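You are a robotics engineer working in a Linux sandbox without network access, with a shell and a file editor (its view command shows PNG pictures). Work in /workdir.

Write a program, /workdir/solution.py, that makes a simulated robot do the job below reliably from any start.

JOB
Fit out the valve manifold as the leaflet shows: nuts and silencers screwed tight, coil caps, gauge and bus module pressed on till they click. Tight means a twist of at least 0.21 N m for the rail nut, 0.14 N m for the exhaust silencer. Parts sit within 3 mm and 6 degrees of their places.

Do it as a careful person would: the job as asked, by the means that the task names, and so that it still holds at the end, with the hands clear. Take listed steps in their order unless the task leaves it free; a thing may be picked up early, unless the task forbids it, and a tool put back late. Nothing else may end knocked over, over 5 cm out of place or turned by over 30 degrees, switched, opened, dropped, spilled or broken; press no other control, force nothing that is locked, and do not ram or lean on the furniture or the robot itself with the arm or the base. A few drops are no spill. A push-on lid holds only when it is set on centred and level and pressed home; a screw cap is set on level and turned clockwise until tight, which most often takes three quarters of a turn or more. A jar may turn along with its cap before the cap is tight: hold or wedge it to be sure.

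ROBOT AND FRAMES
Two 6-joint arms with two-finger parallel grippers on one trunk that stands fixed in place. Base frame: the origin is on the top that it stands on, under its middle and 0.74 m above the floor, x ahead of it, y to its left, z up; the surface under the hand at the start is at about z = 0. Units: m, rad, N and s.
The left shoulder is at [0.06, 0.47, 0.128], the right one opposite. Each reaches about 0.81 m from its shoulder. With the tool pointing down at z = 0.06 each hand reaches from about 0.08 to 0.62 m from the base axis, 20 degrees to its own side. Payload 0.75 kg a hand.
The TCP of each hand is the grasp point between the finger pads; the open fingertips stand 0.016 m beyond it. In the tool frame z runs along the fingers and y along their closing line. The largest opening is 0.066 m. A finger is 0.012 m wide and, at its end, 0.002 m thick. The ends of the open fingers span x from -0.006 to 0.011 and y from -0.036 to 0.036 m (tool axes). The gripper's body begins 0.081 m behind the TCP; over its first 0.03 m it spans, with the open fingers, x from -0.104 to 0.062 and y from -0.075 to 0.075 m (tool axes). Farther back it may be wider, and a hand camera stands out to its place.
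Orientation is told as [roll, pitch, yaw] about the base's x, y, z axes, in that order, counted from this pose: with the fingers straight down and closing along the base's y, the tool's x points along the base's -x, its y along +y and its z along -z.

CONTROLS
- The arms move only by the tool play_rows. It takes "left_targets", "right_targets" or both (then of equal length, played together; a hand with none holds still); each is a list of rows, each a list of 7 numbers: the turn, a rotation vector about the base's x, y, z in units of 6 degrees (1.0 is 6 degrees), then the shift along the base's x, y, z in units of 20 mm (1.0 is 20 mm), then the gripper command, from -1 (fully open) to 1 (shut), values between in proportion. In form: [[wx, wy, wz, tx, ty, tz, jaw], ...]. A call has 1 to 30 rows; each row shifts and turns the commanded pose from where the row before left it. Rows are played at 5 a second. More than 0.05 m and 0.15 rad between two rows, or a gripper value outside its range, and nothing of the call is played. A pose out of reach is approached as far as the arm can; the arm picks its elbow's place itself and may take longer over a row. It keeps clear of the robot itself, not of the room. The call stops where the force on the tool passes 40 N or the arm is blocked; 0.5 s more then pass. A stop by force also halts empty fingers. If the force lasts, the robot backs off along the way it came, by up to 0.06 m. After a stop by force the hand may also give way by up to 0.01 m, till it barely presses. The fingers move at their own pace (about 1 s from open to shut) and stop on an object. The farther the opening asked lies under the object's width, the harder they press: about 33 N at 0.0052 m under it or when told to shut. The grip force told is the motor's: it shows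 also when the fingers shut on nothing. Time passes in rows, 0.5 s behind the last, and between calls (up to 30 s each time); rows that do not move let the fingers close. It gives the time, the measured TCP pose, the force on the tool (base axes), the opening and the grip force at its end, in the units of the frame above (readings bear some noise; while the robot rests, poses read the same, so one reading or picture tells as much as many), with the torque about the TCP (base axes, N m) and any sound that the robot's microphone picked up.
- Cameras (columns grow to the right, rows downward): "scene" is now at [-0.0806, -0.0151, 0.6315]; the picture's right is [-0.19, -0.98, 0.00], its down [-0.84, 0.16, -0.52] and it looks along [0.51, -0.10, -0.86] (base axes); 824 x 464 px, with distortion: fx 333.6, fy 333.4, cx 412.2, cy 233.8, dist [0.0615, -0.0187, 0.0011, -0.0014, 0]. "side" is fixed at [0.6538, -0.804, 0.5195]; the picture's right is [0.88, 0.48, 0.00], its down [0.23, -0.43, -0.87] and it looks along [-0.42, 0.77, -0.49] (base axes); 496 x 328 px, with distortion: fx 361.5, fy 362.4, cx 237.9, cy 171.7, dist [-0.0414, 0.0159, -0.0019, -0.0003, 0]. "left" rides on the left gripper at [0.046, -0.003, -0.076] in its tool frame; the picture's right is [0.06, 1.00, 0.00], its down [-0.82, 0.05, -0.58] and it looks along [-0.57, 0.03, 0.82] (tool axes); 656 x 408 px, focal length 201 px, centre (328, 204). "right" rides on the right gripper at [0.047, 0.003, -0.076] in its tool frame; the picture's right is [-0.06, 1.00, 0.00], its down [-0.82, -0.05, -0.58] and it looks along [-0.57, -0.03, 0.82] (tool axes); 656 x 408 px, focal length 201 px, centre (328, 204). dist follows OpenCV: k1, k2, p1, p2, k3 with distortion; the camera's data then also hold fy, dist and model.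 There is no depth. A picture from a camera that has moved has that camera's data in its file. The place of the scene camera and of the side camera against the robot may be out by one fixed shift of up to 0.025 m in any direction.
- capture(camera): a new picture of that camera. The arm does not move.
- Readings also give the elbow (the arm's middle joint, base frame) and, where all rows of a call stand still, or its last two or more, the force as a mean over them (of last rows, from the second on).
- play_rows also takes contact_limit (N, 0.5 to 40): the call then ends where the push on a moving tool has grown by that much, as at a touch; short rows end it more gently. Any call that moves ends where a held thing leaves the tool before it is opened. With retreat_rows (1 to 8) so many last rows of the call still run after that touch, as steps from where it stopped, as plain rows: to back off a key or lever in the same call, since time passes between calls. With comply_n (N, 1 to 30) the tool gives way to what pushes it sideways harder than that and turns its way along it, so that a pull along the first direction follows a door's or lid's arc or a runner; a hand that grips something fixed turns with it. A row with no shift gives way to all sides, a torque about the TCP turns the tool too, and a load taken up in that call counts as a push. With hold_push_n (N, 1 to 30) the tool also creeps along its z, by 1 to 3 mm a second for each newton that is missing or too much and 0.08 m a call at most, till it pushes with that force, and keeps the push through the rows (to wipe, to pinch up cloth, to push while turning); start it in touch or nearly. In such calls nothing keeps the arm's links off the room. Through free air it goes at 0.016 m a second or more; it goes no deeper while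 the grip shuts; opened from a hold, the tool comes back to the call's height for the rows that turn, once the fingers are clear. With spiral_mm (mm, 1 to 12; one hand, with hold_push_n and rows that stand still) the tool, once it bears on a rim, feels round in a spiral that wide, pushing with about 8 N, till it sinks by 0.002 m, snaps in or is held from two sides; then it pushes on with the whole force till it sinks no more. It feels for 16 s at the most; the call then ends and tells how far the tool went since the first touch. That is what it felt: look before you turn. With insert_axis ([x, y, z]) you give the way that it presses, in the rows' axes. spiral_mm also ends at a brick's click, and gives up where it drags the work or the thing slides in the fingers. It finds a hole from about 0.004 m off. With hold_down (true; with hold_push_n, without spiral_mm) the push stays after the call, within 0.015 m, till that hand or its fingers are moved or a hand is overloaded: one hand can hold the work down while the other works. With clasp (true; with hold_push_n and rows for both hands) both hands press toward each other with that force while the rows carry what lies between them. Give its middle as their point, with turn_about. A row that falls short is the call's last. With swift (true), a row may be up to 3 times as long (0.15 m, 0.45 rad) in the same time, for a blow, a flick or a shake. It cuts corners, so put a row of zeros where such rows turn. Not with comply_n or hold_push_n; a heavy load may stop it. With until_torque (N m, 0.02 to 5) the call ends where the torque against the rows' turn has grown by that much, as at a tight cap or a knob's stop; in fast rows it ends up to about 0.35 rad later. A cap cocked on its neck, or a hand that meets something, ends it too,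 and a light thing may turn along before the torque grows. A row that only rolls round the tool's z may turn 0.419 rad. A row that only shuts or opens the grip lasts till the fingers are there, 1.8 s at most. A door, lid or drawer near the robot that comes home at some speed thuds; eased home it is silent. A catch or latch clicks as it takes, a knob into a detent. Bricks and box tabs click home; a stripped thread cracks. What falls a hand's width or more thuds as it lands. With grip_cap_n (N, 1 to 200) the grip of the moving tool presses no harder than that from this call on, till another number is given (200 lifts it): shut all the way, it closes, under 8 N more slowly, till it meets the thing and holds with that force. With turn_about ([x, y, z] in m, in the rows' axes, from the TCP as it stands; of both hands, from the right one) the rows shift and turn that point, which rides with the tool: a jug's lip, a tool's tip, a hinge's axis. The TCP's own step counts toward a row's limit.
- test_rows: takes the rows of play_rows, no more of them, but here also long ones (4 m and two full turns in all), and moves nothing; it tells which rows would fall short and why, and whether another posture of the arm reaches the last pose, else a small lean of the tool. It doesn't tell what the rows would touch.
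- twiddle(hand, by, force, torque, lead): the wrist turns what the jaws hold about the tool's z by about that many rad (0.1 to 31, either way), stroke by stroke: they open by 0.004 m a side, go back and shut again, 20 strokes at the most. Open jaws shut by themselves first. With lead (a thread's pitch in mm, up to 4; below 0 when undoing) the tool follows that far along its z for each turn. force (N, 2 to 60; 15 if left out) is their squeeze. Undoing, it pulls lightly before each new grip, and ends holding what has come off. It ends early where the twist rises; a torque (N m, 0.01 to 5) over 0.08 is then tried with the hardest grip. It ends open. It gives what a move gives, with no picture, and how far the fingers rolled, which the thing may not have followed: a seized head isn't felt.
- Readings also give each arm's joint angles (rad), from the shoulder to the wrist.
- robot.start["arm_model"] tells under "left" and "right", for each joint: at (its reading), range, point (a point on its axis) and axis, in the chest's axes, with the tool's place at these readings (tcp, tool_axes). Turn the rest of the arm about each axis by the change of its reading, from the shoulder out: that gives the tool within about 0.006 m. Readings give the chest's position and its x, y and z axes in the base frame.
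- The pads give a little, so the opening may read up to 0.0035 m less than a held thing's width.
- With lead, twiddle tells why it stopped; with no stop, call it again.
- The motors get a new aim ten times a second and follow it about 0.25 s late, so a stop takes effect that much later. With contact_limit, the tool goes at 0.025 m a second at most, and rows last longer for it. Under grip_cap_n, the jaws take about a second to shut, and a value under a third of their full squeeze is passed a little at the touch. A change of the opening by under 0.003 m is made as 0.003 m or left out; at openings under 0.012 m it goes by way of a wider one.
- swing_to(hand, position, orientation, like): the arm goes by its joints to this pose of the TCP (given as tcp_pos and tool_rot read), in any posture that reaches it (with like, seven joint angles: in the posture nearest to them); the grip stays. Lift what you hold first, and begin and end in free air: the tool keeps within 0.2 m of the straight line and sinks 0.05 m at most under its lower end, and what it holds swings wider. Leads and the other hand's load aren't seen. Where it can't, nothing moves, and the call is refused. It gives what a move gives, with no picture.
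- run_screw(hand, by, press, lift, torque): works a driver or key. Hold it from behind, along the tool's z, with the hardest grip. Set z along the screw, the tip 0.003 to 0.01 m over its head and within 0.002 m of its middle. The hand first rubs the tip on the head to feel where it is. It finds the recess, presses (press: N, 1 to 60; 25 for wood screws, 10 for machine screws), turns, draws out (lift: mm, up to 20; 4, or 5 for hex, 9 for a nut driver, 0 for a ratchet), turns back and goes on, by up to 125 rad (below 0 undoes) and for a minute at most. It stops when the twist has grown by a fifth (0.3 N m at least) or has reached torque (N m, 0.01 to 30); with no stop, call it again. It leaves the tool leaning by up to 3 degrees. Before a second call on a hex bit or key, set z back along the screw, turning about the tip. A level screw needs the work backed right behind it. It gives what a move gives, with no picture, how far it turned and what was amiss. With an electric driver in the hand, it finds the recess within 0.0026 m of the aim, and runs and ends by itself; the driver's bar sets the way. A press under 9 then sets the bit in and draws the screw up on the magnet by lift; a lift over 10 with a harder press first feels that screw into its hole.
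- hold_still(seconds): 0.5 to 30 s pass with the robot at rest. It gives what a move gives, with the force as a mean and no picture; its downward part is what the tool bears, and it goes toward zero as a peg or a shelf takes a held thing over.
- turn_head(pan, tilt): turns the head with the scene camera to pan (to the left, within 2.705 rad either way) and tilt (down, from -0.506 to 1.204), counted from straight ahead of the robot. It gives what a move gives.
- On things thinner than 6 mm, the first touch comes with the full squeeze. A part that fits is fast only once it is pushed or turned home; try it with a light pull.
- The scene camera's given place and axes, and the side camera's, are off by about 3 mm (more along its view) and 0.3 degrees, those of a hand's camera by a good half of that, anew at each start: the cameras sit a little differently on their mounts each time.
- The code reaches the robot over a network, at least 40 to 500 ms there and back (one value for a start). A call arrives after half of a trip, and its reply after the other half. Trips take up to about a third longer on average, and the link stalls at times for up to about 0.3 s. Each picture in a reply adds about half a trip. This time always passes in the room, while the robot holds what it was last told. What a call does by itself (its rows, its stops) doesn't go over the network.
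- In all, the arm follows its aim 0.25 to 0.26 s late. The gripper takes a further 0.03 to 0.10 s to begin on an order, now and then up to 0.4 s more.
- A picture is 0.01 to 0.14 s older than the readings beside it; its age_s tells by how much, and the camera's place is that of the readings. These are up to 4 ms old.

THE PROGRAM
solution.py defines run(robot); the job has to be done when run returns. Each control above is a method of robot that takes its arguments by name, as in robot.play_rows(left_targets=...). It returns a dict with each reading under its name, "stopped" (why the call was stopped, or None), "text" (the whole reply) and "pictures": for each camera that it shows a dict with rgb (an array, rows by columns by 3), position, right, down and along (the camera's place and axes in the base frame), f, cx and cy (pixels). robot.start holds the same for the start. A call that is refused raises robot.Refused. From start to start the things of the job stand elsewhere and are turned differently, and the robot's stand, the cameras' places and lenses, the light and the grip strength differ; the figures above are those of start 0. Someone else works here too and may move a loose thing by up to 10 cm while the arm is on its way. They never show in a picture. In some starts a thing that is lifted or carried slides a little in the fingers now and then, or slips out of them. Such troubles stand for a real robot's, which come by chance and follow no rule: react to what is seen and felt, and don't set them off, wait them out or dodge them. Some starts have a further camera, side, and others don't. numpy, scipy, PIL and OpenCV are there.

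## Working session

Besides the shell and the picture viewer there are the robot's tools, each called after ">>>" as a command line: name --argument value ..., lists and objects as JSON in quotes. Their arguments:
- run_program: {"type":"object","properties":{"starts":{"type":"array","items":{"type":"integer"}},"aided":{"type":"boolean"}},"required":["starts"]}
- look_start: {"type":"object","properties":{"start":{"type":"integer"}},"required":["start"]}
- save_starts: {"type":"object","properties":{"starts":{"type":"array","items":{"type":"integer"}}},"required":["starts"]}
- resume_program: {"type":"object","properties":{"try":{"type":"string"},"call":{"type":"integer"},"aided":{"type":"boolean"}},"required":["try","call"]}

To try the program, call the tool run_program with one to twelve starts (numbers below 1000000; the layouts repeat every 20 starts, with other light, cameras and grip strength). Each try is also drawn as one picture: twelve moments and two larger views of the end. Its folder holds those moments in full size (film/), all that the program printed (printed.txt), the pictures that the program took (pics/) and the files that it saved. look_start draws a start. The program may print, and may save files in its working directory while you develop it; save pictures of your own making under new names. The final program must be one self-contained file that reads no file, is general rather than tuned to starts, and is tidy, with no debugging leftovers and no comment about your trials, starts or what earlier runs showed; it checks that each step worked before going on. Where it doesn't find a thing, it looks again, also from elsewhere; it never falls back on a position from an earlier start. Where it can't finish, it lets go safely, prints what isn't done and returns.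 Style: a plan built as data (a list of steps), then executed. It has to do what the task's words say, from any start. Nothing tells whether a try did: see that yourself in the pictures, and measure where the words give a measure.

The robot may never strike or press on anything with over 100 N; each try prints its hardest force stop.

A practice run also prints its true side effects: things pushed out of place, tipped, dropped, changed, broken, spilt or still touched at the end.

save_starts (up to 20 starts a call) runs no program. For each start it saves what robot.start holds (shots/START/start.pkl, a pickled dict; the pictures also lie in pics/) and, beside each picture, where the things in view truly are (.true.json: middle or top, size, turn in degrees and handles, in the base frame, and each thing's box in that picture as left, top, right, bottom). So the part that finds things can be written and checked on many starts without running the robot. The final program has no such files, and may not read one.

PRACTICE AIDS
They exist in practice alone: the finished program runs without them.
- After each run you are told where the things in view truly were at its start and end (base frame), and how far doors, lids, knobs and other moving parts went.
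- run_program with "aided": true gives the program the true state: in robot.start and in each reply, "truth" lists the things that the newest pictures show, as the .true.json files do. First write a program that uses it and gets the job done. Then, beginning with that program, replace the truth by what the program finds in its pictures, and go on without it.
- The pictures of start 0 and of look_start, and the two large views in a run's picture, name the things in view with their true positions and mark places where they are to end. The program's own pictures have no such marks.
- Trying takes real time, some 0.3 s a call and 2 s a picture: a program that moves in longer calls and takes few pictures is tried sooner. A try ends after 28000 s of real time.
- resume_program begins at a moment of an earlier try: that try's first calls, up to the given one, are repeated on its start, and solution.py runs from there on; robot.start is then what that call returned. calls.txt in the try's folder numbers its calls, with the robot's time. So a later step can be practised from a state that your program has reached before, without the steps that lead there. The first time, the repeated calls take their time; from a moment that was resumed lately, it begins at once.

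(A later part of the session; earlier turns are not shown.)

```bash
cd /workdir && cat src/g_bench.py src/h_grasp.py src/i_handling.py
```

```text
# ----------------------------------------------------------------------------------- the bench

class Trouble(Exception):
    """Something didn't work out; the text says what."""


@dataclass(eq=False)
class Part:
    kind: Kind
    pose: np.ndarray
    seen_from: float = 1.0
    fitted: bool = False

    @property
    def middle(self):
        return apply(self.pose, self.kind.shape.middle)


class Bench:
    """What is known of the things on the table, kept up to date from the pictures."""

    CLOSE = 0.24
    SURE, LIKELY = 0.8, 0.55

    def __init__(self, arms, manifold, leaflet):
        self.arms = arms
        self.calibration = Calibration(arms, manifold)
        self.leaflet = inverse(manifold) @ leaflet
        self.parts = []
        self.ruled_out = []
        self.upset = {GAUGE}

    @property
    def manifold(self):
        return self.calibration.manifold

    def lying(self):
        return [part for part in self.parts if all(part is not arm.load for arm in self.arms)]

    def loose(self, kind=None):
        return [part for part in self.lying() if not part.fitted and kind in (None, part.kind)]

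    def placed(self, but=None):
        """Everything that stands on the table, as (shape, pose) pairs."""
        return ([(MANIFOLD, self.manifold), (RACK, self.manifold),
                 (LEAFLET, self.manifold @ self.leaflet), (TRUNK, np.eye(4))]
                + [(part.kind.shape, part.pose) for part in self.lying() if part is not but])

    def look(self, arm):
        """A picture from a hand, which also tells where the hand is and how it holds its load."""
        picture = arm.picture(self.placed())
        if arm.load:
            self.find_load(arm, picture)
            picture.riders.append((arm.load.kind.shape, inverse(arm.mount) @ arm.hold))
        self.find_hand(arm, picture)
        keep(picture, self, arm)  # DEV
        return picture

    def find_hand(self, arm, picture):
        """Improves the calibration if the picture shows enough of the manifold."""
        if norm(arm.tool[:2, 3] - self.manifold[:2, 3]) > 0.27:
            return
        freedom, pivot = self.calibration.freedom(arm), arm.tool[:3, 3]
        spread = norm(freedom[:3], 2) + norm(freedom[3:], 2) / 0.2
        if spread > 2 * DEG:
            turn_to_fit(picture, self.placed()[:1], min(1.2 * spread, 14 * DEG))
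        sightings = [Sighting(*pair, trust=pair[0] is MANIFOLD) for pair in self.placed()]
        match(picture, sightings, freedom, pivot, spans=(9, 5) if spread > 2 * DEG else (5,))
        pivot = (picture.pose @ inverse(arm.nominal_mount))[:3, 3]
        doubt = match(picture, sightings, leeway(2, 6), pivot, spans=(3, 2))
        tw = twist_between(arm.tool, picture.pose @ inverse(arm.mount))  # DEV
        log('  hand sup %.2f ext %.0f' % (sightings[0].support, sightings[0].extent), 'innov', tw[:3] / DEG, tw[3:] / MM, 'sd', np.sqrt(np.diag(doubt))[3:] / MM * 10)  # DEV
        if sightings[0].support > 0.8 and sightings[0].extent > 150:
            before = self.manifold
            self.calibration.add(arm, picture.pose, doubt)
            for part in self.parts:
                part.pose = self.manifold @ inverse(before) @ part.pose
        picture.pose = arm.tool @ arm.mount

    def find_load(self, arm, picture):
        """Finds how the part sits in the fingers."""
        shape, tool = arm.load.kind.shape, arm.tool
        axes = np.kron(np.eye(2), tool[:3, :3])
        others = picture.behind_or_before(shape, tool @ arm.hold, self.placed())
        sighting = Sighting(shape, tool @ arm.hold, axes @ leeway((1, 3, 1), (1.5, 0.5, 1)), trust=0.3)
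        match(picture, [sighting] + [Sighting(*other, trust=0) for other in others])
        tw = twist_between(arm.hold, inverse(tool) @ sighting.pose)  # DEV
        log('  load sup %.2f ext %.0f' % (sighting.support, sighting.extent), 'change', tw[:3] / DEG, tw[3:] / MM)  # DEV
        if sighting.support > 0.6:
            arm.hold = inverse(tool) @ sighting.pose

    def overview(self, data):
        """A picture from a fixed camera, with the camera's place corrected by the manifold."""
        picture = Picture(data, placed=self.placed())
        turn_to_fit(picture, self.placed()[:1], 2.5 * DEG)
        middle = picture.pixels(self.manifold[:3, 3])
        picture.pose = camera_pose(data)
        picture.pose[:3, 3] += self.manifold[:3, 3] - picture.on_level(middle, self.manifold[2, 3])[0]
        bodies = [pair for arm in self.arms for pair in arm.body()]
        sightings = [Sighting(*pair, trust=pair[0] is MANIFOLD) for pair in self.placed() + bodies]
        match(picture, sightings, leeway(0.3, 10), spans=(4, 2))
        picture.riders = picture.in_view(bodies)
        keep(picture, self, None)  # DEV
        return picture

    def survey(self, picture, within=2.0):
        """Checks the loose parts that a picture shows from near enough, and seeks missing ones."""
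        eye = picture.pose[:3, 3]
        for part in sorted(self.loose(), key=lambda part: norm(part.middle - eye)):
            if norm(part.middle - eye) < within:
                self.check(picture, part)
        for kind in KINDS:
            if self.missing(kind):
                self.seek(picture, kind, within)

    def missing(self, kind):
        return kind.count - sum(part.kind is kind for part in self.parts)

    def check(self, picture, part):
        """Corrects the pose of a loose part, or forgets the part if it isn't there."""
        shape, distance = part.kind.shape, norm(part.middle - picture.pose[:3, 3])
        others = picture.behind_or_before(shape, part.pose, self.placed(but=part), 0.06)
        if exposure(picture, shape, part.pose, others) < 0.6:
            return
        score, T = best_fit(picture, shape, [part.pose], others, 0.012)
        if score < (self.SURE if distance < self.CLOSE else self.LIKELY):
            spot = pose(rot_z(heading(part.pose)), [*part.middle[:2], self.manifold[2, 3]])
            score, T = max((score, T), self.recognise(picture, part.kind, spot, others),
                           key=lambda fit: fit[0])
        log('  check', part.kind.name, '%.2f d=%.2f' % (score, distance), T[:3, 3] / MM, 'moved', (T[:3, 3] - part.pose[:3, 3]) / MM, 'lean %.0f' % (lean(T) / DEG))  # DEV
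        if score > self.LIKELY:
            if distance < max(self.CLOSE, part.seen_from):
                part.pose, part.seen_from = T, distance
        elif distance < self.CLOSE or score < 0.35:
            self.parts.remove(part)
            self.ruled_out.append(part)

    def recognise(self, picture, kind, spot, others):
        upright = identify(picture, kind, spot, others, fallen=False)
        close = norm(spot[:3, 3] - picture.pose[:3, 3]) < self.CLOSE
        if upright[0] > (self.SURE if kind in self.upset else self.LIKELY * close):
            return upright
        fallen = identify(picture, kind, spot, others, fallen=True)
        return fallen if fallen[0] > upright[0] + 0.06 else upright

    def seek(self, picture, kind, within):
        """Adds the likeliest parts of a kind that a picture shows."""
        eye, placed, fits = picture.pose[:3, 3], self.placed(), []
        for spot in patches(picture, kind, self.manifold, placed):
            distance = norm(spot[:3, 3] - eye)
            taken = [T[:3, 3] for score, T in fits if score > 0.65]
            if distance > self.CLOSE:
                taken += [part.middle for part in self.ruled_out if part.kind is kind]
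            if distance < within and all(norm(spot[:2, 3] - p[:2]) > kind.shape.radius for p in taken):
                fits.append(self.recognise(picture, kind, spot, placed))
            if sum(score > self.SURE for score, _ in fits) >= self.missing(kind):
                break
        for score, T in sorted(fits, key=lambda fit: -fit[0]):
            part = Part(kind, T, norm(T[:3, 3] - eye))
            if score > self.LIKELY and self.missing(kind) and gap_to(part.middle[None], self.placed()) > 4 * MM:
                self.parts.append(part)
                log('  found', kind.name, '%.2f' % score, T[:3, 3] / MM, 'lean %.0f' % (lean(T) / DEG))  # DEV


# -------------------------------------------------------------------------------------- grasps

@dataclass
class Grasp:
    """How an arm takes a part and how it leaves it: the tool's poses and the jaw's openings."""
    arm: Arm
    width: float
    pick: np.ndarray
    pick_opening: float
    goal: np.ndarray
    drop_opening: float
    cost: float


def holds(kind, pitches):
    """The tool's poses in a part's frame that grip it, with the width and the dislike of each."""
    tools, widths, dislikes = [], [], []
    for (place, axis, width, dislike), flip, pitch, depth in itertools.product(
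            kind.grips, (0, 180), pitches, (8, 12)):
        R = rot_z((flip + 90 * (axis != "y")) * DEG) @ DOWNWARD @ rot_y(pitch * DEG)
        tools.append(pose(R, (place - depth * R[:, 2]) * MM))
        widths.append(width * MM)
        dislikes.append(dislike + 0.25 * (depth - 8))
    return np.array(tools), np.array(widths), np.array(dislikes)


def hand_gap(tool, opening, placed):
    """How near the gripper comes to the table or to any of the placed shapes."""
    points = apply(tool, HAND_POINTS + HAND_SIDES * opening)
    return min(gap_to(points, placed, HAND_MARGINS), (points[:, 2] - HAND_MARGINS).min())


def room_to_open(tool, width, placed, spares):
    """The widest opening for which the fingers have room, and a cost for having little."""
    for spare, least, cost in spares:
        opening = min(width + 2 * spare * MM, WIDEST)
        if min(hand_gap(tool, each, placed) for each in (opening, width)) > least * MM:
            return opening, cost
    return None, np.inf


PICK_SPARES = ((9, 2.0, 0), (6, 1.5, 0.4), (3.5, 1, 1.2), (2.5, -1, 6))
DROP_SPARES = ((5, 2.0, 0), (3.5, 1, 0.2), (2.5, 0, 1))
ANY_PITCH, UPRIGHT = (*range(-180, 180, 15), -38, -8, 8, 38, -52, 52), (0,)


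def awkwardness(arm, tools):
    """A cost for each of an array of tool poses; infinite where the arm can't work so."""
    strain, slant = arm.strain(tools), np.arccos(np.clip(-tools[..., 2, 2], -1, 1))
    usable = (strain < 1) & (slant < 62 * DEG) & (np.abs(tools[..., 2, 1]) < 0.5)
    cost = strain ** 2 + slant + slant ** 2 + 8 * np.abs(tools[..., 2, 1])
    return np.where(usable, cost, np.inf)


def best_grasp(arms, kind, start, goals, placed, pitches=ANY_PITCH):
    """The easiest way to take a part from its pose to one of some goal poses, or None."""
    tools, widths, dislikes = holds(kind, pitches)
    turns = kind.twins(np.eye(4))
    picks = start @ turns[:, None] @ tools
    drops = goals[:, None, None] @ turns[:, None] @ tools
    best = None
    for arm in arms:
        travel = 0.1 * norm(picks[..., :3, :] - arm.tool[:3], axis=(-2, -1))
        costs = dislikes + travel + awkwardness(arm, picks) + 1.5 * awkwardness(arm, drops)
        known = {}
        for flat in np.argsort(costs, axis=None):
            goal, turn, hold = index = np.unravel_index(flat, costs.shape)
            if costs[index] >= (best.cost if best else np.inf):
                break
            cost, openings = costs[index], []
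            for tool, spares in ((picks[turn, hold], PICK_SPARES), (drops[index], DROP_SPARES)):
                key = (tool.round(4) + 0.0).tobytes()
                if key not in known and cost < np.inf:
                    known[key] = room_to_open(tool, widths[hold], placed, spares)
                opening, extra = known.get(key, (None, np.inf))
                cost, openings = cost + extra, openings + [opening]
            if cost < (best.cost if best else np.inf):
                best = Grasp(arm, widths[hold], picks[turn, hold], openings[0], goals[goal],
                             openings[1], cost)
    return best


def free_spots(arms, kind, placed, level):
    """Some clear places on the table: between the arms, and in easy reach of each."""
    grid = np.mgrid[0.1:0.5:0.02, -0.44:0.45:0.02, level:level + 1].reshape(3, -1).T
    probes = grid + UP * 4 * MM
    room = np.min([shape.distance(apply(inverse(T), probes)) for shape, T in placed], axis=0)
    cramped = 3 * np.maximum(0.055 - room + min(kind.shape.radius, 0.05), 0)
    ranges = np.array([norm((grid - arm.shoulder)[:, :2], axis=1) for arm in arms])
    for cost in (ranges.max(0), *(np.abs(ranges - 0.38) + 0.2 * np.abs(grid[:, 1]))):
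        cost = np.where(room > 0.04, cost + cramped, np.inf)
        for _ in range(3):
            if np.isfinite(cost.min()):
                spot = grid[cost.argmin()]
                cost[norm(grid - spot, axis=1) < 0.07] = np.inf
                yield shift(*spot)


def stopover(arms, part, goals, placed, pitches, stands):
    """The best of some groups of poses in which to set a part down for a new grip, and its cost."""
    best = np.inf, None
    for poses in stands:
        first = best_grasp(arms, part.kind, part.pose, poses, placed)
        if first and first.cost < best[0]:
            second = best_grasp(arms, part.kind, first.goal, goals, placed, pitches)
            if second and first.cost + second.cost < best[0]:
                best = first.cost + second.cost, part.kind.twins(first.goal)
    return best


# ------------------------------------------------------------------------------------ handling

def raised(T, height):
    return shift(z=height) @ T


class Handler:
    """Moves the arms about the bench: to look, to pick parts up and to bring them somewhere."""

    HEADROOM = 0.108
    # Views of the manifold for the calibration: (mm along it, distance, roll, tilt out, tilt aside).
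    VIEWS = ((80, 0.24, -55, 5, 0), (70, 0.19, -140, 10, 0), (90, 0.19, -40, 0, 20),
             (50, 0.19, 40, 25, 0), (80, 0.19, 125, 10, -15))

    def __init__(self, robot):
        self.robot = robot
        self.arms = [Arm(robot, name) for name in SHOULDERS]
        self.bench = None

    def get_bearings(self):
        """Finds the manifold, calibrates both arms against it and surveys the table."""
        for arm in self.arms:
            arm.follow(arm.route(arm.tool, self.parking(arm), 0.2))
        data = self.robot.capture(camera="scene")["pictures"]["scene"]
        manifold = find_manifold(Picture(data))
        if manifold is None:
            raise Trouble("the manifold is not in sight")
        self.bench = Bench(self.arms, manifold, find_leaflet(Picture(data), manifold))
        for arm in self.arms:
            arm.elbow_room = 0.17 + manifold[1, 3] * np.sign(arm.shoulder[1])
            self.calibrate(arm)
        picture = self.bench.overview(self.robot.capture(camera="scene")["pictures"]["scene"])
        self.bench.leaflet = inverse(self.bench.manifold) @ find_leaflet(picture, self.bench.manifold)
        self.bench.survey(picture)

    def calibrate(self, arm):
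        side = np.sign(arm.shoulder[1])
        for along, distance, roll, *tilt in self.VIEWS:
            target = apply(self.bench.manifold, [-side * along * MM, 0, DECK * MM])
            T = arm.viewpoint(target, distance, side * roll * DEG, np.array(tilt) * DEG)
            self.travel(arm, arm.eased(raised(T, max(0.125 - T[2, 3], 0))))
            self.bench.look(arm)
        self.park(arm)

    @staticmethod
    def parking(arm):
        return pose(DOWNWARD, arm.shoulder * [1, 0.95, 0] + [0.3, 0, 0.25])

    def park(self, arm):
        if norm(arm.tool[:3, 3] - self.parking(arm)[:3, 3]) > 0.05:
            self.travel(arm, self.parking(arm))

    def travel(self, arm, goal):
        """Takes a hand, with its load, over everything on the table to a pose."""
        for other in self.arms:
            if other is not arm and norm(goal - self.parking(arm)) > 0:
                self.park(other)
        start, placed = arm.tool, self.bench.placed()
        load = apply(arm.hold, arm.load.kind.shape.corners) if arm.load else HAND_POINTS[:6]
        height = self.HEADROOM + max(-(load @ T[2, :3]).min() for T in (start, goal))

        def gap(path):
            return min(min(hand_gap(T, arm.jaw, placed), gap_to(apply(T, load), placed)) for T in path)

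        wanted = min(12 * MM, gap([start, goal]) - 2 * MM)
        ways = [arm.route(start, goal, height + extra, inset)
                for extra in (0, 0.08) for inset in (0, 0.12)]
        if norm(twist_between(start, goal) / np.repeat([1.0, 0.05], 3)) < 1:
            ways.insert(0, arm.sweep(start, goal))
        way = next((way for way in ways if gap(way) > wanted), None) or max(ways, key=gap)
        if not arm.follow(way):
            raise Trouble(f"the {arm.name} arm was stopped on its way")

    def approach(self, part, goals, pitches):
        """Brings a hand over a part and has a close look; gives the part and its grasp."""
        bench, kind = self.bench, part.kind
        for _ in range(5):
            grasp = best_grasp(self.arms, kind, part.pose, goals, bench.placed(but=part), pitches)
            if grasp is None:
                raise Trouble(f"the {kind.name} can't be gripped where it is")
            arm = grasp.arm
            over = arm.eased(raised(grasp.pick, max(0.04, 0.075 - grasp.pick[2, 3])))
            miss = twist_between(arm.tool, over)
            if part.seen_from < bench.CLOSE and norm(miss[3:]) < 0.015 and norm(miss[:3]) < 0.3:
                return part, grasp
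            arm.jaw = grasp.pick_opening
            self.travel(arm, over)
            bench.survey(bench.look(arm), within=0.22)
            if part not in bench.parts:
                raise Trouble(f"the {kind.name} is not where it was")
        raise Trouble(f"the {kind.name} can't be made out")

    def pick(self, part, goals, pitches):
        """Picks a part up so that it can be brought to one of some poses; gives the grasp."""
        part, grasp = self.approach(part, goals, pitches)
        arm, over = grasp.arm, grasp.arm.tool
        if abs(arm.jaw - grasp.pick_opening) > MM:
            arm.set_jaw(grasp.pick_opening)
        above = raised(grasp.pick, min(0.03, over[2, 3] - grasp.pick[2, 3]))
        arm.follow(straight(over, above) + straight(above, grasp.pick, 0.01))
        arm.settle(grasp.pick, 0.8 * MM, tries=2)
        hold = inverse(arm.tool) @ part.pose
        log('  pick miss', twist_between(grasp.pick, arm.tool)[3:] / MM, 'cost %.1f' % grasp.cost)  # DEV
        arm.set_jaw(0)
        if abs(arm.opening + 1.5 * MM - grasp.width) > 4 * MM:
            arm.set_jaw(grasp.pick_opening)
            arm.move(over)
            part.seen_from = 1.0
            raise Trouble(f"the fingers missed the {part.kind.name}")
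        planned = inverse(grasp.pick) @ part.pose
        arm.load, arm.hold = part, shift(*(hold - planned)[:3, 3] * [1, 0, 1]) @ planned
        return grasp

    def bring(self, arm, goal, height):
        """Brings the load to hover at a height over its goal pose."""
        self.travel(arm, raised(goal, height + 5 * MM) @ inverse(arm.hold))
        for _ in range(2):
            seat = inverse(self.bench.manifold) @ goal
            self.bench.look(arm)
            goal = self.bench.manifold @ seat
            arm.settle(raised(goal, height) @ inverse(arm.hold))
        return goal

    def let_go(self, arm, opening, rise=0.045):
        """Opens the fingers and lifts them off the load."""
        part, part.pose = arm.load, arm.tool @ arm.hold
        arm.set_jaw(opening)
        arm.load = None
        arm.move(arm.eased(raised(arm.tool, rise)), 0.015)
        return part
```

```bash
cd /workdir && cat src/b_solids.py src/c_shapes.py
```

```text
# -------------------------------------------------------------------------------------- solids

# Each colour's mean and spread in (red over green, blue over green, brightness), as logarithms
# against the colour of the table; the first two level off for strong colours.
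PALETTE = {
    "table": ((0.0, -0.03, -0.25), (0.035, 0.055, 0.36)),
    "metal": ((-0.06, 0.12, -0.3), (0.04, 0.055, 0.45)),
    "white": ((-0.045, 0.06, -0.4), (0.05, 0.07, 0.47)),
    "slate": ((-0.04, 0.09, -0.85), (0.045, 0.1, 0.34)),
    "black": ((-0.04, 0.01, -1.72), (0.11, 0.18, 0.45)),
    "red": ((0.52, -0.04, -1.0), (0.15, 0.14, 0.45)),
    "blue": ((-0.32, 0.38, -0.85), (0.15, 0.09, 0.45)),
    "green": ((-0.42, -0.26, -1.0), (0.15, 0.14, 0.5)),
    "brass": ((0.1, -0.48, -0.65), (0.05, 0.15, 0.42)),
    "yellow": ((0.065, -0.54, -0.42), (0.05, 0.15, 0.4)),
}
COLOUR = {name: index for index, name in enumerate(PALETTE)}
MAX_FACES = 26


class Solid:
    """The convex hull of some corners (given in mm), with points spread along its edges."""

    def __init__(self, corners, colour, spacing=1.6, tracked=True):
        self.corners = np.array(corners, float) * MM
        self.colour = COLOUR[colour]
        self.middle = (self.corners.min(0) + self.corners.max(0)) / 2
        self.radius = norm(self.corners - self.middle, axis=1).max()
        hull = ConvexHull(self.corners)
        _, first, face = np.unique(hull.equations.round(5) + 0.0, axis=0, return_index=True,
                                   return_inverse=True)
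        face = face.ravel()
        self.planes = hull.equations[first]
        self.edges = np.zeros((0, 4, 3))
        for a, neighbours in enumerate(hull.neighbors if tracked else []):
            for opposite, b in enumerate(neighbours):
                if face[a] < face[b]:
                    start, end = self.corners[np.delete(hull.simplices[a], opposite)]
                    self.add_edge(start, end, self.planes[[face[a], face[b]], :3], spacing * MM)

    def add_edge(self, start, end, normals, spacing):
        """Each row of edges holds a point, the stretch it stands for and both faces' normals."""
        length = norm(end - start)
        if length > 0.75 * MM:
            count = max(1, round(length / spacing))
            step = (end - start) / count
            rows = [[start + (k + 0.5) * step, step, *normals] for k in range(count)]
            self.edges = np.concatenate([self.edges, rows])


def block(x, y, z, colour, cut=0.0, **options):
    """A box over the ranges x, y and z; cut takes off its upright corners."""
    outline = {(a + da * dx, b + db * dy) for a, da in zip(x, (cut, -cut))
               for b, db in zip(y, (cut, -cut)) for dx, dy in ((1, 0), (0, 1))}
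    return Solid([(*xy, h) for xy in sorted(outline) for h in z], colour, **options)


def drum(radius, z, colour, at=(0, 0), sides=24, top=None, **options):
    """An upright cylinder or cone; with six sides, radius is half the width across the flats."""
    angles = (np.arange(sides) + 0.5) * 2 * np.pi / sides
    stretch = np.cos(np.pi / sides) ** (-1 if sides == 6 else -2 / 3)
    ring = np.c_[np.cos(angles), np.sin(angles)] * stretch
    rings = zip((radius, top or radius), z)
    return Solid([(*(at + r * xy), h) for r, h in rings for xy in ring], colour, **options)


def both(half, middle=0.0):
    return middle - half, middle + half


class Shape:
    """A rigid thing made of solids, packed into arrays."""

    def __init__(self, *solids):
        self.solids = solids
        self.planes = np.array([np.resize(s.planes, (MAX_FACES, 4)) for s in solids])
        self.middles = np.array([s.middle for s in solids])
        self.radii = np.array([s.radius for s in solids])
        self.colours = np.array([s.colour for s in solids])
        self.corners = np.concatenate([s.corners for s in solids])
        self.edges = np.concatenate([s.edges for s in solids])
        self.sharp = np.einsum("ij,ij->i", self.edges[:, 2], self.edges[:, 3]) < 0.3
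        self.low, self.high = self.corners.min(0), self.corners.max(0)
        self.middle = (self.low + self.high) / 2
        self.radius = norm(self.corners - self.middle, axis=1).max()

    def edges_facing(self, eye):
        """Indices of the outline and the creases that face an eye in the shape's frame."""
        view = eye - self.edges[:, 0]
        a, b = (np.einsum("ij,ij->i", view, self.edges[:, k]) > 0 for k in (2, 3))
        return np.flatnonzero((a != b) | (a & self.sharp))

    def distance(self, points):
        """A lower bound on how far each point, in the shape's frame, lies outside it."""
        heights = self.planes[:, :, :3] @ points.T + self.planes[:, :, 3:]
        return heights.max(1).min(0)


def gap_to(points, placed, margins=0.0, enough=0.05):
    """How near any of the points comes to any of the (shape, pose) pairs, up to enough."""
    gap, margins = enough, np.broadcast_to(margins, len(points))
    for shape, T in placed:
        local = (points - T[:3, 3]) @ T[:3, :3]
        outside = np.maximum(shape.low - local, local - shape.high).max(1)
        near = outside - margins < gap
        if near.any():
            gap = min(gap, (shape.distance(local[near]) - margins[near]).min())
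    return gap


def cast(placed, eye, rays):
    """Where unit rays from eye first meet one of the (shape, pose) pairs.

    Gives each ray's range, colour, face normal and index into placed (-1 for none).
    """
    normals, gaps, middles = [], [], []
    for shape, T in placed:
        normals.append(shape.planes[:, :, :3] @ T[:3, :3].T)
        gaps.append(shape.planes[:, :, 3] + normals[-1] @ (eye - T[:3, 3]))
        middles.append(apply(T, shape.middles) - eye)
    normals, gaps, middles = (np.concatenate(a).astype("f4") for a in (normals, gaps, middles))
    radii = np.concatenate([shape.radii for shape, _ in placed])
    colours = np.concatenate([shape.colours for shape, _ in placed])
    owners = np.concatenate([[k] * len(shape.radii) for k, (shape, _) in enumerate(placed)])
    rays = rays.astype("f4")
    tangent = (middles ** 2).sum(1) - radii ** 2
    ray, solid = np.nonzero(rays @ middles.T > np.where(tangent > 0, np.abs(tangent) ** 0.5, -9))
    slope = (normals[solid] @ rays[ray, :, None])[:, :, 0]
    reach = -gaps[solid] / np.where(slope == 0, 1e-12, slope)
    entries = np.where(slope < 0, reach, -np.inf)
    face = entries.argmax(1)
    entry = entries[np.arange(len(face)), face]
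    hits = np.flatnonzero((entry > 0) & (entry < np.where(slope >= 0, reach, np.inf).min(1)))
    hits = hits[np.argsort(-entry[hits])]
    ranges, normal = np.full(len(rays), np.inf), np.tile(UP, (len(rays), 1))
    colour, owner = np.full(len(rays), COLOUR["table"]), np.full(len(rays), -1)
    ranges[ray[hits]] = entry[hits]
    normal[ray[hits]] = normals[solid[hits], face[hits]]
    colour[ray[hits]] = colours[solid[hits]]
    owner[ray[hits]] = owners[solid[hits]]
    return ranges, colour, normal, owner


# -------------------------------------------------------------------------------------- shapes

# The manifold's frame: x runs from station 1 to station 6, y to the back, z up from the table.
STATIONS = [(34 * k - 85, -24) for k in range(6)]
STUDS = [(-122, -37), (122, -37)]
PORTS = [(-22, 38), (45, 38), (110, 38)]
CONNECTOR = (-100, 38)
RACK_HOLES = [(227.3, 61.5), (287.2, 61.5), (355, 61.5)]
DECK, RACK_TOP = 28, 14


def manifold_shape():
    def above(low, high):
        return DECK + low, DECK + high

    solids = [block(both(145), (-72, 74), (8, DECK), "metal", spacing=4),
              block(both(163.3), (-72, 74), (0, 8), "slate", cut=3, tracked=False),
              block(both(16.8, CONNECTOR[0]), both(6.8, CONNECTOR[1]), above(0, 7.7), "black")]
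    for x, y in STATIONS:
        solids += [block(both(9.2, x), both(24.65, y), above(0, 0.4), "black", cut=1.2, spacing=2.5),
                   block(both(2.5, x), both(15, y), above(0, 5), "metal", tracked=False),
                   block(both(6, x), (-83, -72), (12, 24), "brass", tracked=False)]
    for at in STUDS:
        solids += [drum(6, above(0, 31.5), "metal", at, sides=6, tracked=False),
                   drum(4, above(31.5, 58), "metal", at, sides=8, tracked=False)]
    solids += [drum(5.3, above(0, 0.05), "black", at, sides=16) for at in PORTS]
    return Shape(*solids)


def leaflet_shape():
    """The leaflet on its stand, with its two darkest pictures; the origin is mid lower edge."""
    def slab(outline, colour, depths):
        corners = np.array([(*xy, depth) for xy in outline for depth in depths])
        return Solid(corners @ rot_x(60 * DEG).T, colour, spacing=6)

    return Shape(slab(itertools.product(both(211), (0, 302)), "white", (-3, 0)),
                 slab(itertools.product((58, 197), (15, 81)), "slate", (0, 0.2)),
                 slab([(-94, 41), (25, 12), (46, 50), (-70, 74)], "slate", (0, 0.2)),
                 Solid([(x, *yz) for x in both(205) for yz in ((6, 0), (153, 255), (200, 0))],
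                       "white", tracked=False))


MANIFOLD, LEAFLET = manifold_shape(), leaflet_shape()
RACK = Shape(block((200.3, 386), (38.5, 84.4), (0, RACK_TOP), "slate", cut=2, spacing=3),
             *(drum(5.8, (RACK_TOP, RACK_TOP + 0.05), "black", at, sides=12) for at in RACK_HOLES))
TRUNK = Shape(drum(52, (0, 35), "slate", sides=12), drum(34, (35, 95), "slate", sides=12),
              Solid([(x - z / 4, y, z) for x in both(17, 16) for y in both(17) for z in (95, 500)],
                    "slate"),
              *(solid for y in (-470, 470) for solid in (
                  drum(104, (0, 22), "black", (60, y), sides=8),
                  drum(68, (22, 85), "black", (60, y), sides=8),
                  block((-142, 0), both(52, y), (0, 50), "black"))))
# The arm's links, each with z along it from its own joint; the hand's is in the tool frame.
LINKS = [Shape(block(both(35), both(55), (-45, 80), "black"),
               block(both(20), both(22), (80, 270), "black"),
               block((-28, 85), both(55), (262, 330), "black")),
         Shape(block(both(28), both(55), (-25, 70), "black"),
               block(both(32), both(32), (70, 330), "black")),
         Shape(block((-40, 72), both(75), (-125, -79), "black"),
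               block((-45, 60), both(36), (-215, -125), "black"))]


def finger_shape(side):
    """One finger in the tool frame, with the gripper shut."""
    def piece(*levels):
        return Solid([(x, side * y, z) for z, xs, ys in levels for x in xs for y in ys], "black",
                     tracked=False)

    return Shape(piece((16.5, (-5, 6.2), (0, 1.5)), (-44, (-28, 18.5), (5.8, 26.2))),
                 piece((-38, (-25, 17), (5.3, 24)), (-44, (-29, 23), (6, 26.5)),
                       (-49, (-31, 25.3), (6.5, 26.5)), (-55, (-29, 23.6), (7, 26.5)),
                       (-59, (-22, 18), (7, 26.5))),
                 piece((-58, (-21, 17.3), (7, 26.5)), (-81, (-21, 17.3), (7, 26.5))))


FINGERS = {side: finger_shape(side) for side in (-1, 1)}


def fingers(tool, opening):
    return [(shape, tool @ shift(y=side * opening / 2)) for side, shape in FINGERS.items()]


def hand_points():
    """Points all over the gripper, the side of the jaw that each moves with, and its margin."""
    points = []
    for z in (16.5, 11, 5, -2, -10, -20, -32, -44, -60):
        share = min((16.5 - z) / 60.5, 1)
        xs = np.linspace(-4.5 - 25 * share, 6 + 15 * share, 3 + int(3.9 * share))
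        points += [(x, side * y, z, side, 4 * share) for x in xs for side in (-1, 1)
                   for y in (5.8 * share, 1.8 + 23 * share)]
    points += [(x, y, -81, 0, 10) for x in np.linspace(-104, 62, 8) for y in np.linspace(-75, 75, 7)]
    points += [(x, y, z, 0, 10) for z in (-115, -160) for x in (-104, -20, 70) for y in (-75, 0, 75)]
    points = np.array(points, float)
    return points[:, :3] * MM, np.outer(points[:, 3], [0, 0.5, 0]), points[:, 4] * MM


HAND_POINTS, HAND_SIDES, HAND_MARGINS = hand_points()


@dataclass(eq=False)
class Kind:
    """A kind of part; its frame stands on the middle of its underside.

    folds is how often a full turn about z brings it onto itself, and 24 stands for round.
    grips lists where the pads may go, as (place, closing axis, width, dislike), in mm.
    falls lists the turns about x and y, in degrees, in which it can lie when it isn't upright.
    """
    name: str
    count: int
    colour: str
    shape: Shape
    folds: int
    grips: list
    falls: tuple

    @cached_property
    def rests(self):
        """Its poses on a level top, upright first, with its main colour over the origin."""
        main = next(s.middle for s in self.shape.solids if s.colour == COLOUR[self.colour])
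        turns = [rot_x(a * DEG) @ rot_y(b * DEG) for a, b in ((0, 0), *self.falls)]
        return [pose(R, [*-(R @ main)[:2], -(self.shape.corners @ R[2]).min()])
                for R in turns]

    def twins(self, T):
        return np.array([T @ pose(rot_z(2 * np.pi * k / self.folds)) for k in range(self.folds)])


ROUND = 24
ANY_FACE = ((0, 90), (0, -90), (90, 0), (-90, 0), (0, 180))


def valve_kind(colour, count):
    shape = Shape(block(both(10), (-26, 4), (0, 33.8), colour),
                  block(both(10), (4, 26), (0, 8.8), colour),
                  block(both(10), (4, 25.9), (8.8, 29.9), "white"),
                  block(both(4.2), both(4.2, 15), (29.9, 38), "brass"))
    grips = [((0, 0, 21), "x", 20, 0), ((0, -13, 21), "x", 20, 0.3), ((0, 13, 20), "x", 20, 0.4),
             ((0, 0, 19), "y", 52, 0.8)]
    return Kind(f"{colour} valve", count, colour, shape, 1, grips, ANY_FACE)


BLUE_VALVE, GREEN_VALVE = valve_kind("blue", 3), valve_kind("green", 2)
PLATE = Kind("blanking plate", 1, "red",
             Shape(block(both(10), both(26), (0, 8.8), "red"),
                   block(both(9.9), (-24, -2.5), (8.8, 34), "red")),
             1, [((0, -11, 21), "x", 20, 0), ((0, -13, 23), "y", 21.5, 0.8)], ANY_FACE)
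RAIL = Kind("clamp rail", 1, "metal",
            Shape(block(both(134), both(9), (0, 11.8), "metal", spacing=3),
                  *(drum(4.6, (11.8, 11.85), "black", (x, 0), sides=12) for x in both(122))),
            2, [((x, 0, 10.5), "y", 18, abs(x) / 50) for x in (0, -25, 25, -50, 50)], ((90, 0),))
NUT = Kind("rail nut", 2, "red",
           Shape(drum(13.9, (5.2, 16), "red"), drum(4.1, (16, 16.05), "black", sides=12),
                 drum(8.5, (0, 5.2), "red", sides=12, tracked=False)),
           ROUND, [((0, 0, 11.5), "any", 28, 0)], ((0, 90),))
SILENCER = Kind("exhaust silencer", 2, "brass",
                Shape(drum(4.5, (0, 9), "brass", sides=12, tracked=False),
                      drum(11.7, (9, 21), "brass", sides=12, tracked=False),
                      drum(10.6, (21, 45), "brass", top=9.57), drum(9.55, (45, 47), "brass", top=8)),
                ROUND, [((0, 0, 31), "any", 20.5, 0)], ((0, 92),))
BUS_MODULE = Kind("bus module", 1, "yellow",
                  Shape(block(both(27.05), both(20.2), (0, 36.1), "yellow", cut=1.5),
                        *(solid for x in both(14.55) for solid in (
                            drum(6.2, (36.1, 44.4), "yellow", (x, 0), sides=12, tracked=False),
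                            drum(6.2, (44.4, 44.45), "metal", (x, 0), sides=12),
                            drum(4.1, (44.4, 44.55), "black", (x, 0), sides=12)))),
                  2, [((0, 0, 21), "y", 40, 0), ((0, 0, 21), "x", 54, 0.4)], ANY_FACE[::2])
GAUGE = Kind("gauge", 1, "black",
             Shape(drum(4.5, (0, 10), "brass", sides=12, tracked=False),
                   drum(9.5, (10, 19.8), "brass", sides=12, tracked=False),
                   drum(20.5, (19.8, 37), "black"), drum(18.55, (37, 37.5), "white")),
             ROUND, [((0, 0, 28), "any", 41, 0)], ((0, 51), (0, 90), (0, 180)))
CAP = Kind("coil cap", 5, "black",
           Shape(block(both(9), both(9), (0, 24.6), "black"),
                 drum(2.9, (24.6, 25.1), "yellow", sides=12)),
           4, [((0, 0, 13), "x", 18, 0), ((0, 0, 13), "y", 18, 0)], ((0, 90), (0, 180)))
KINDS = [BUS_MODULE, BLUE_VALVE, GREEN_VALVE, PLATE, NUT, SILENCER, GAUGE, CAP, RAIL]
```

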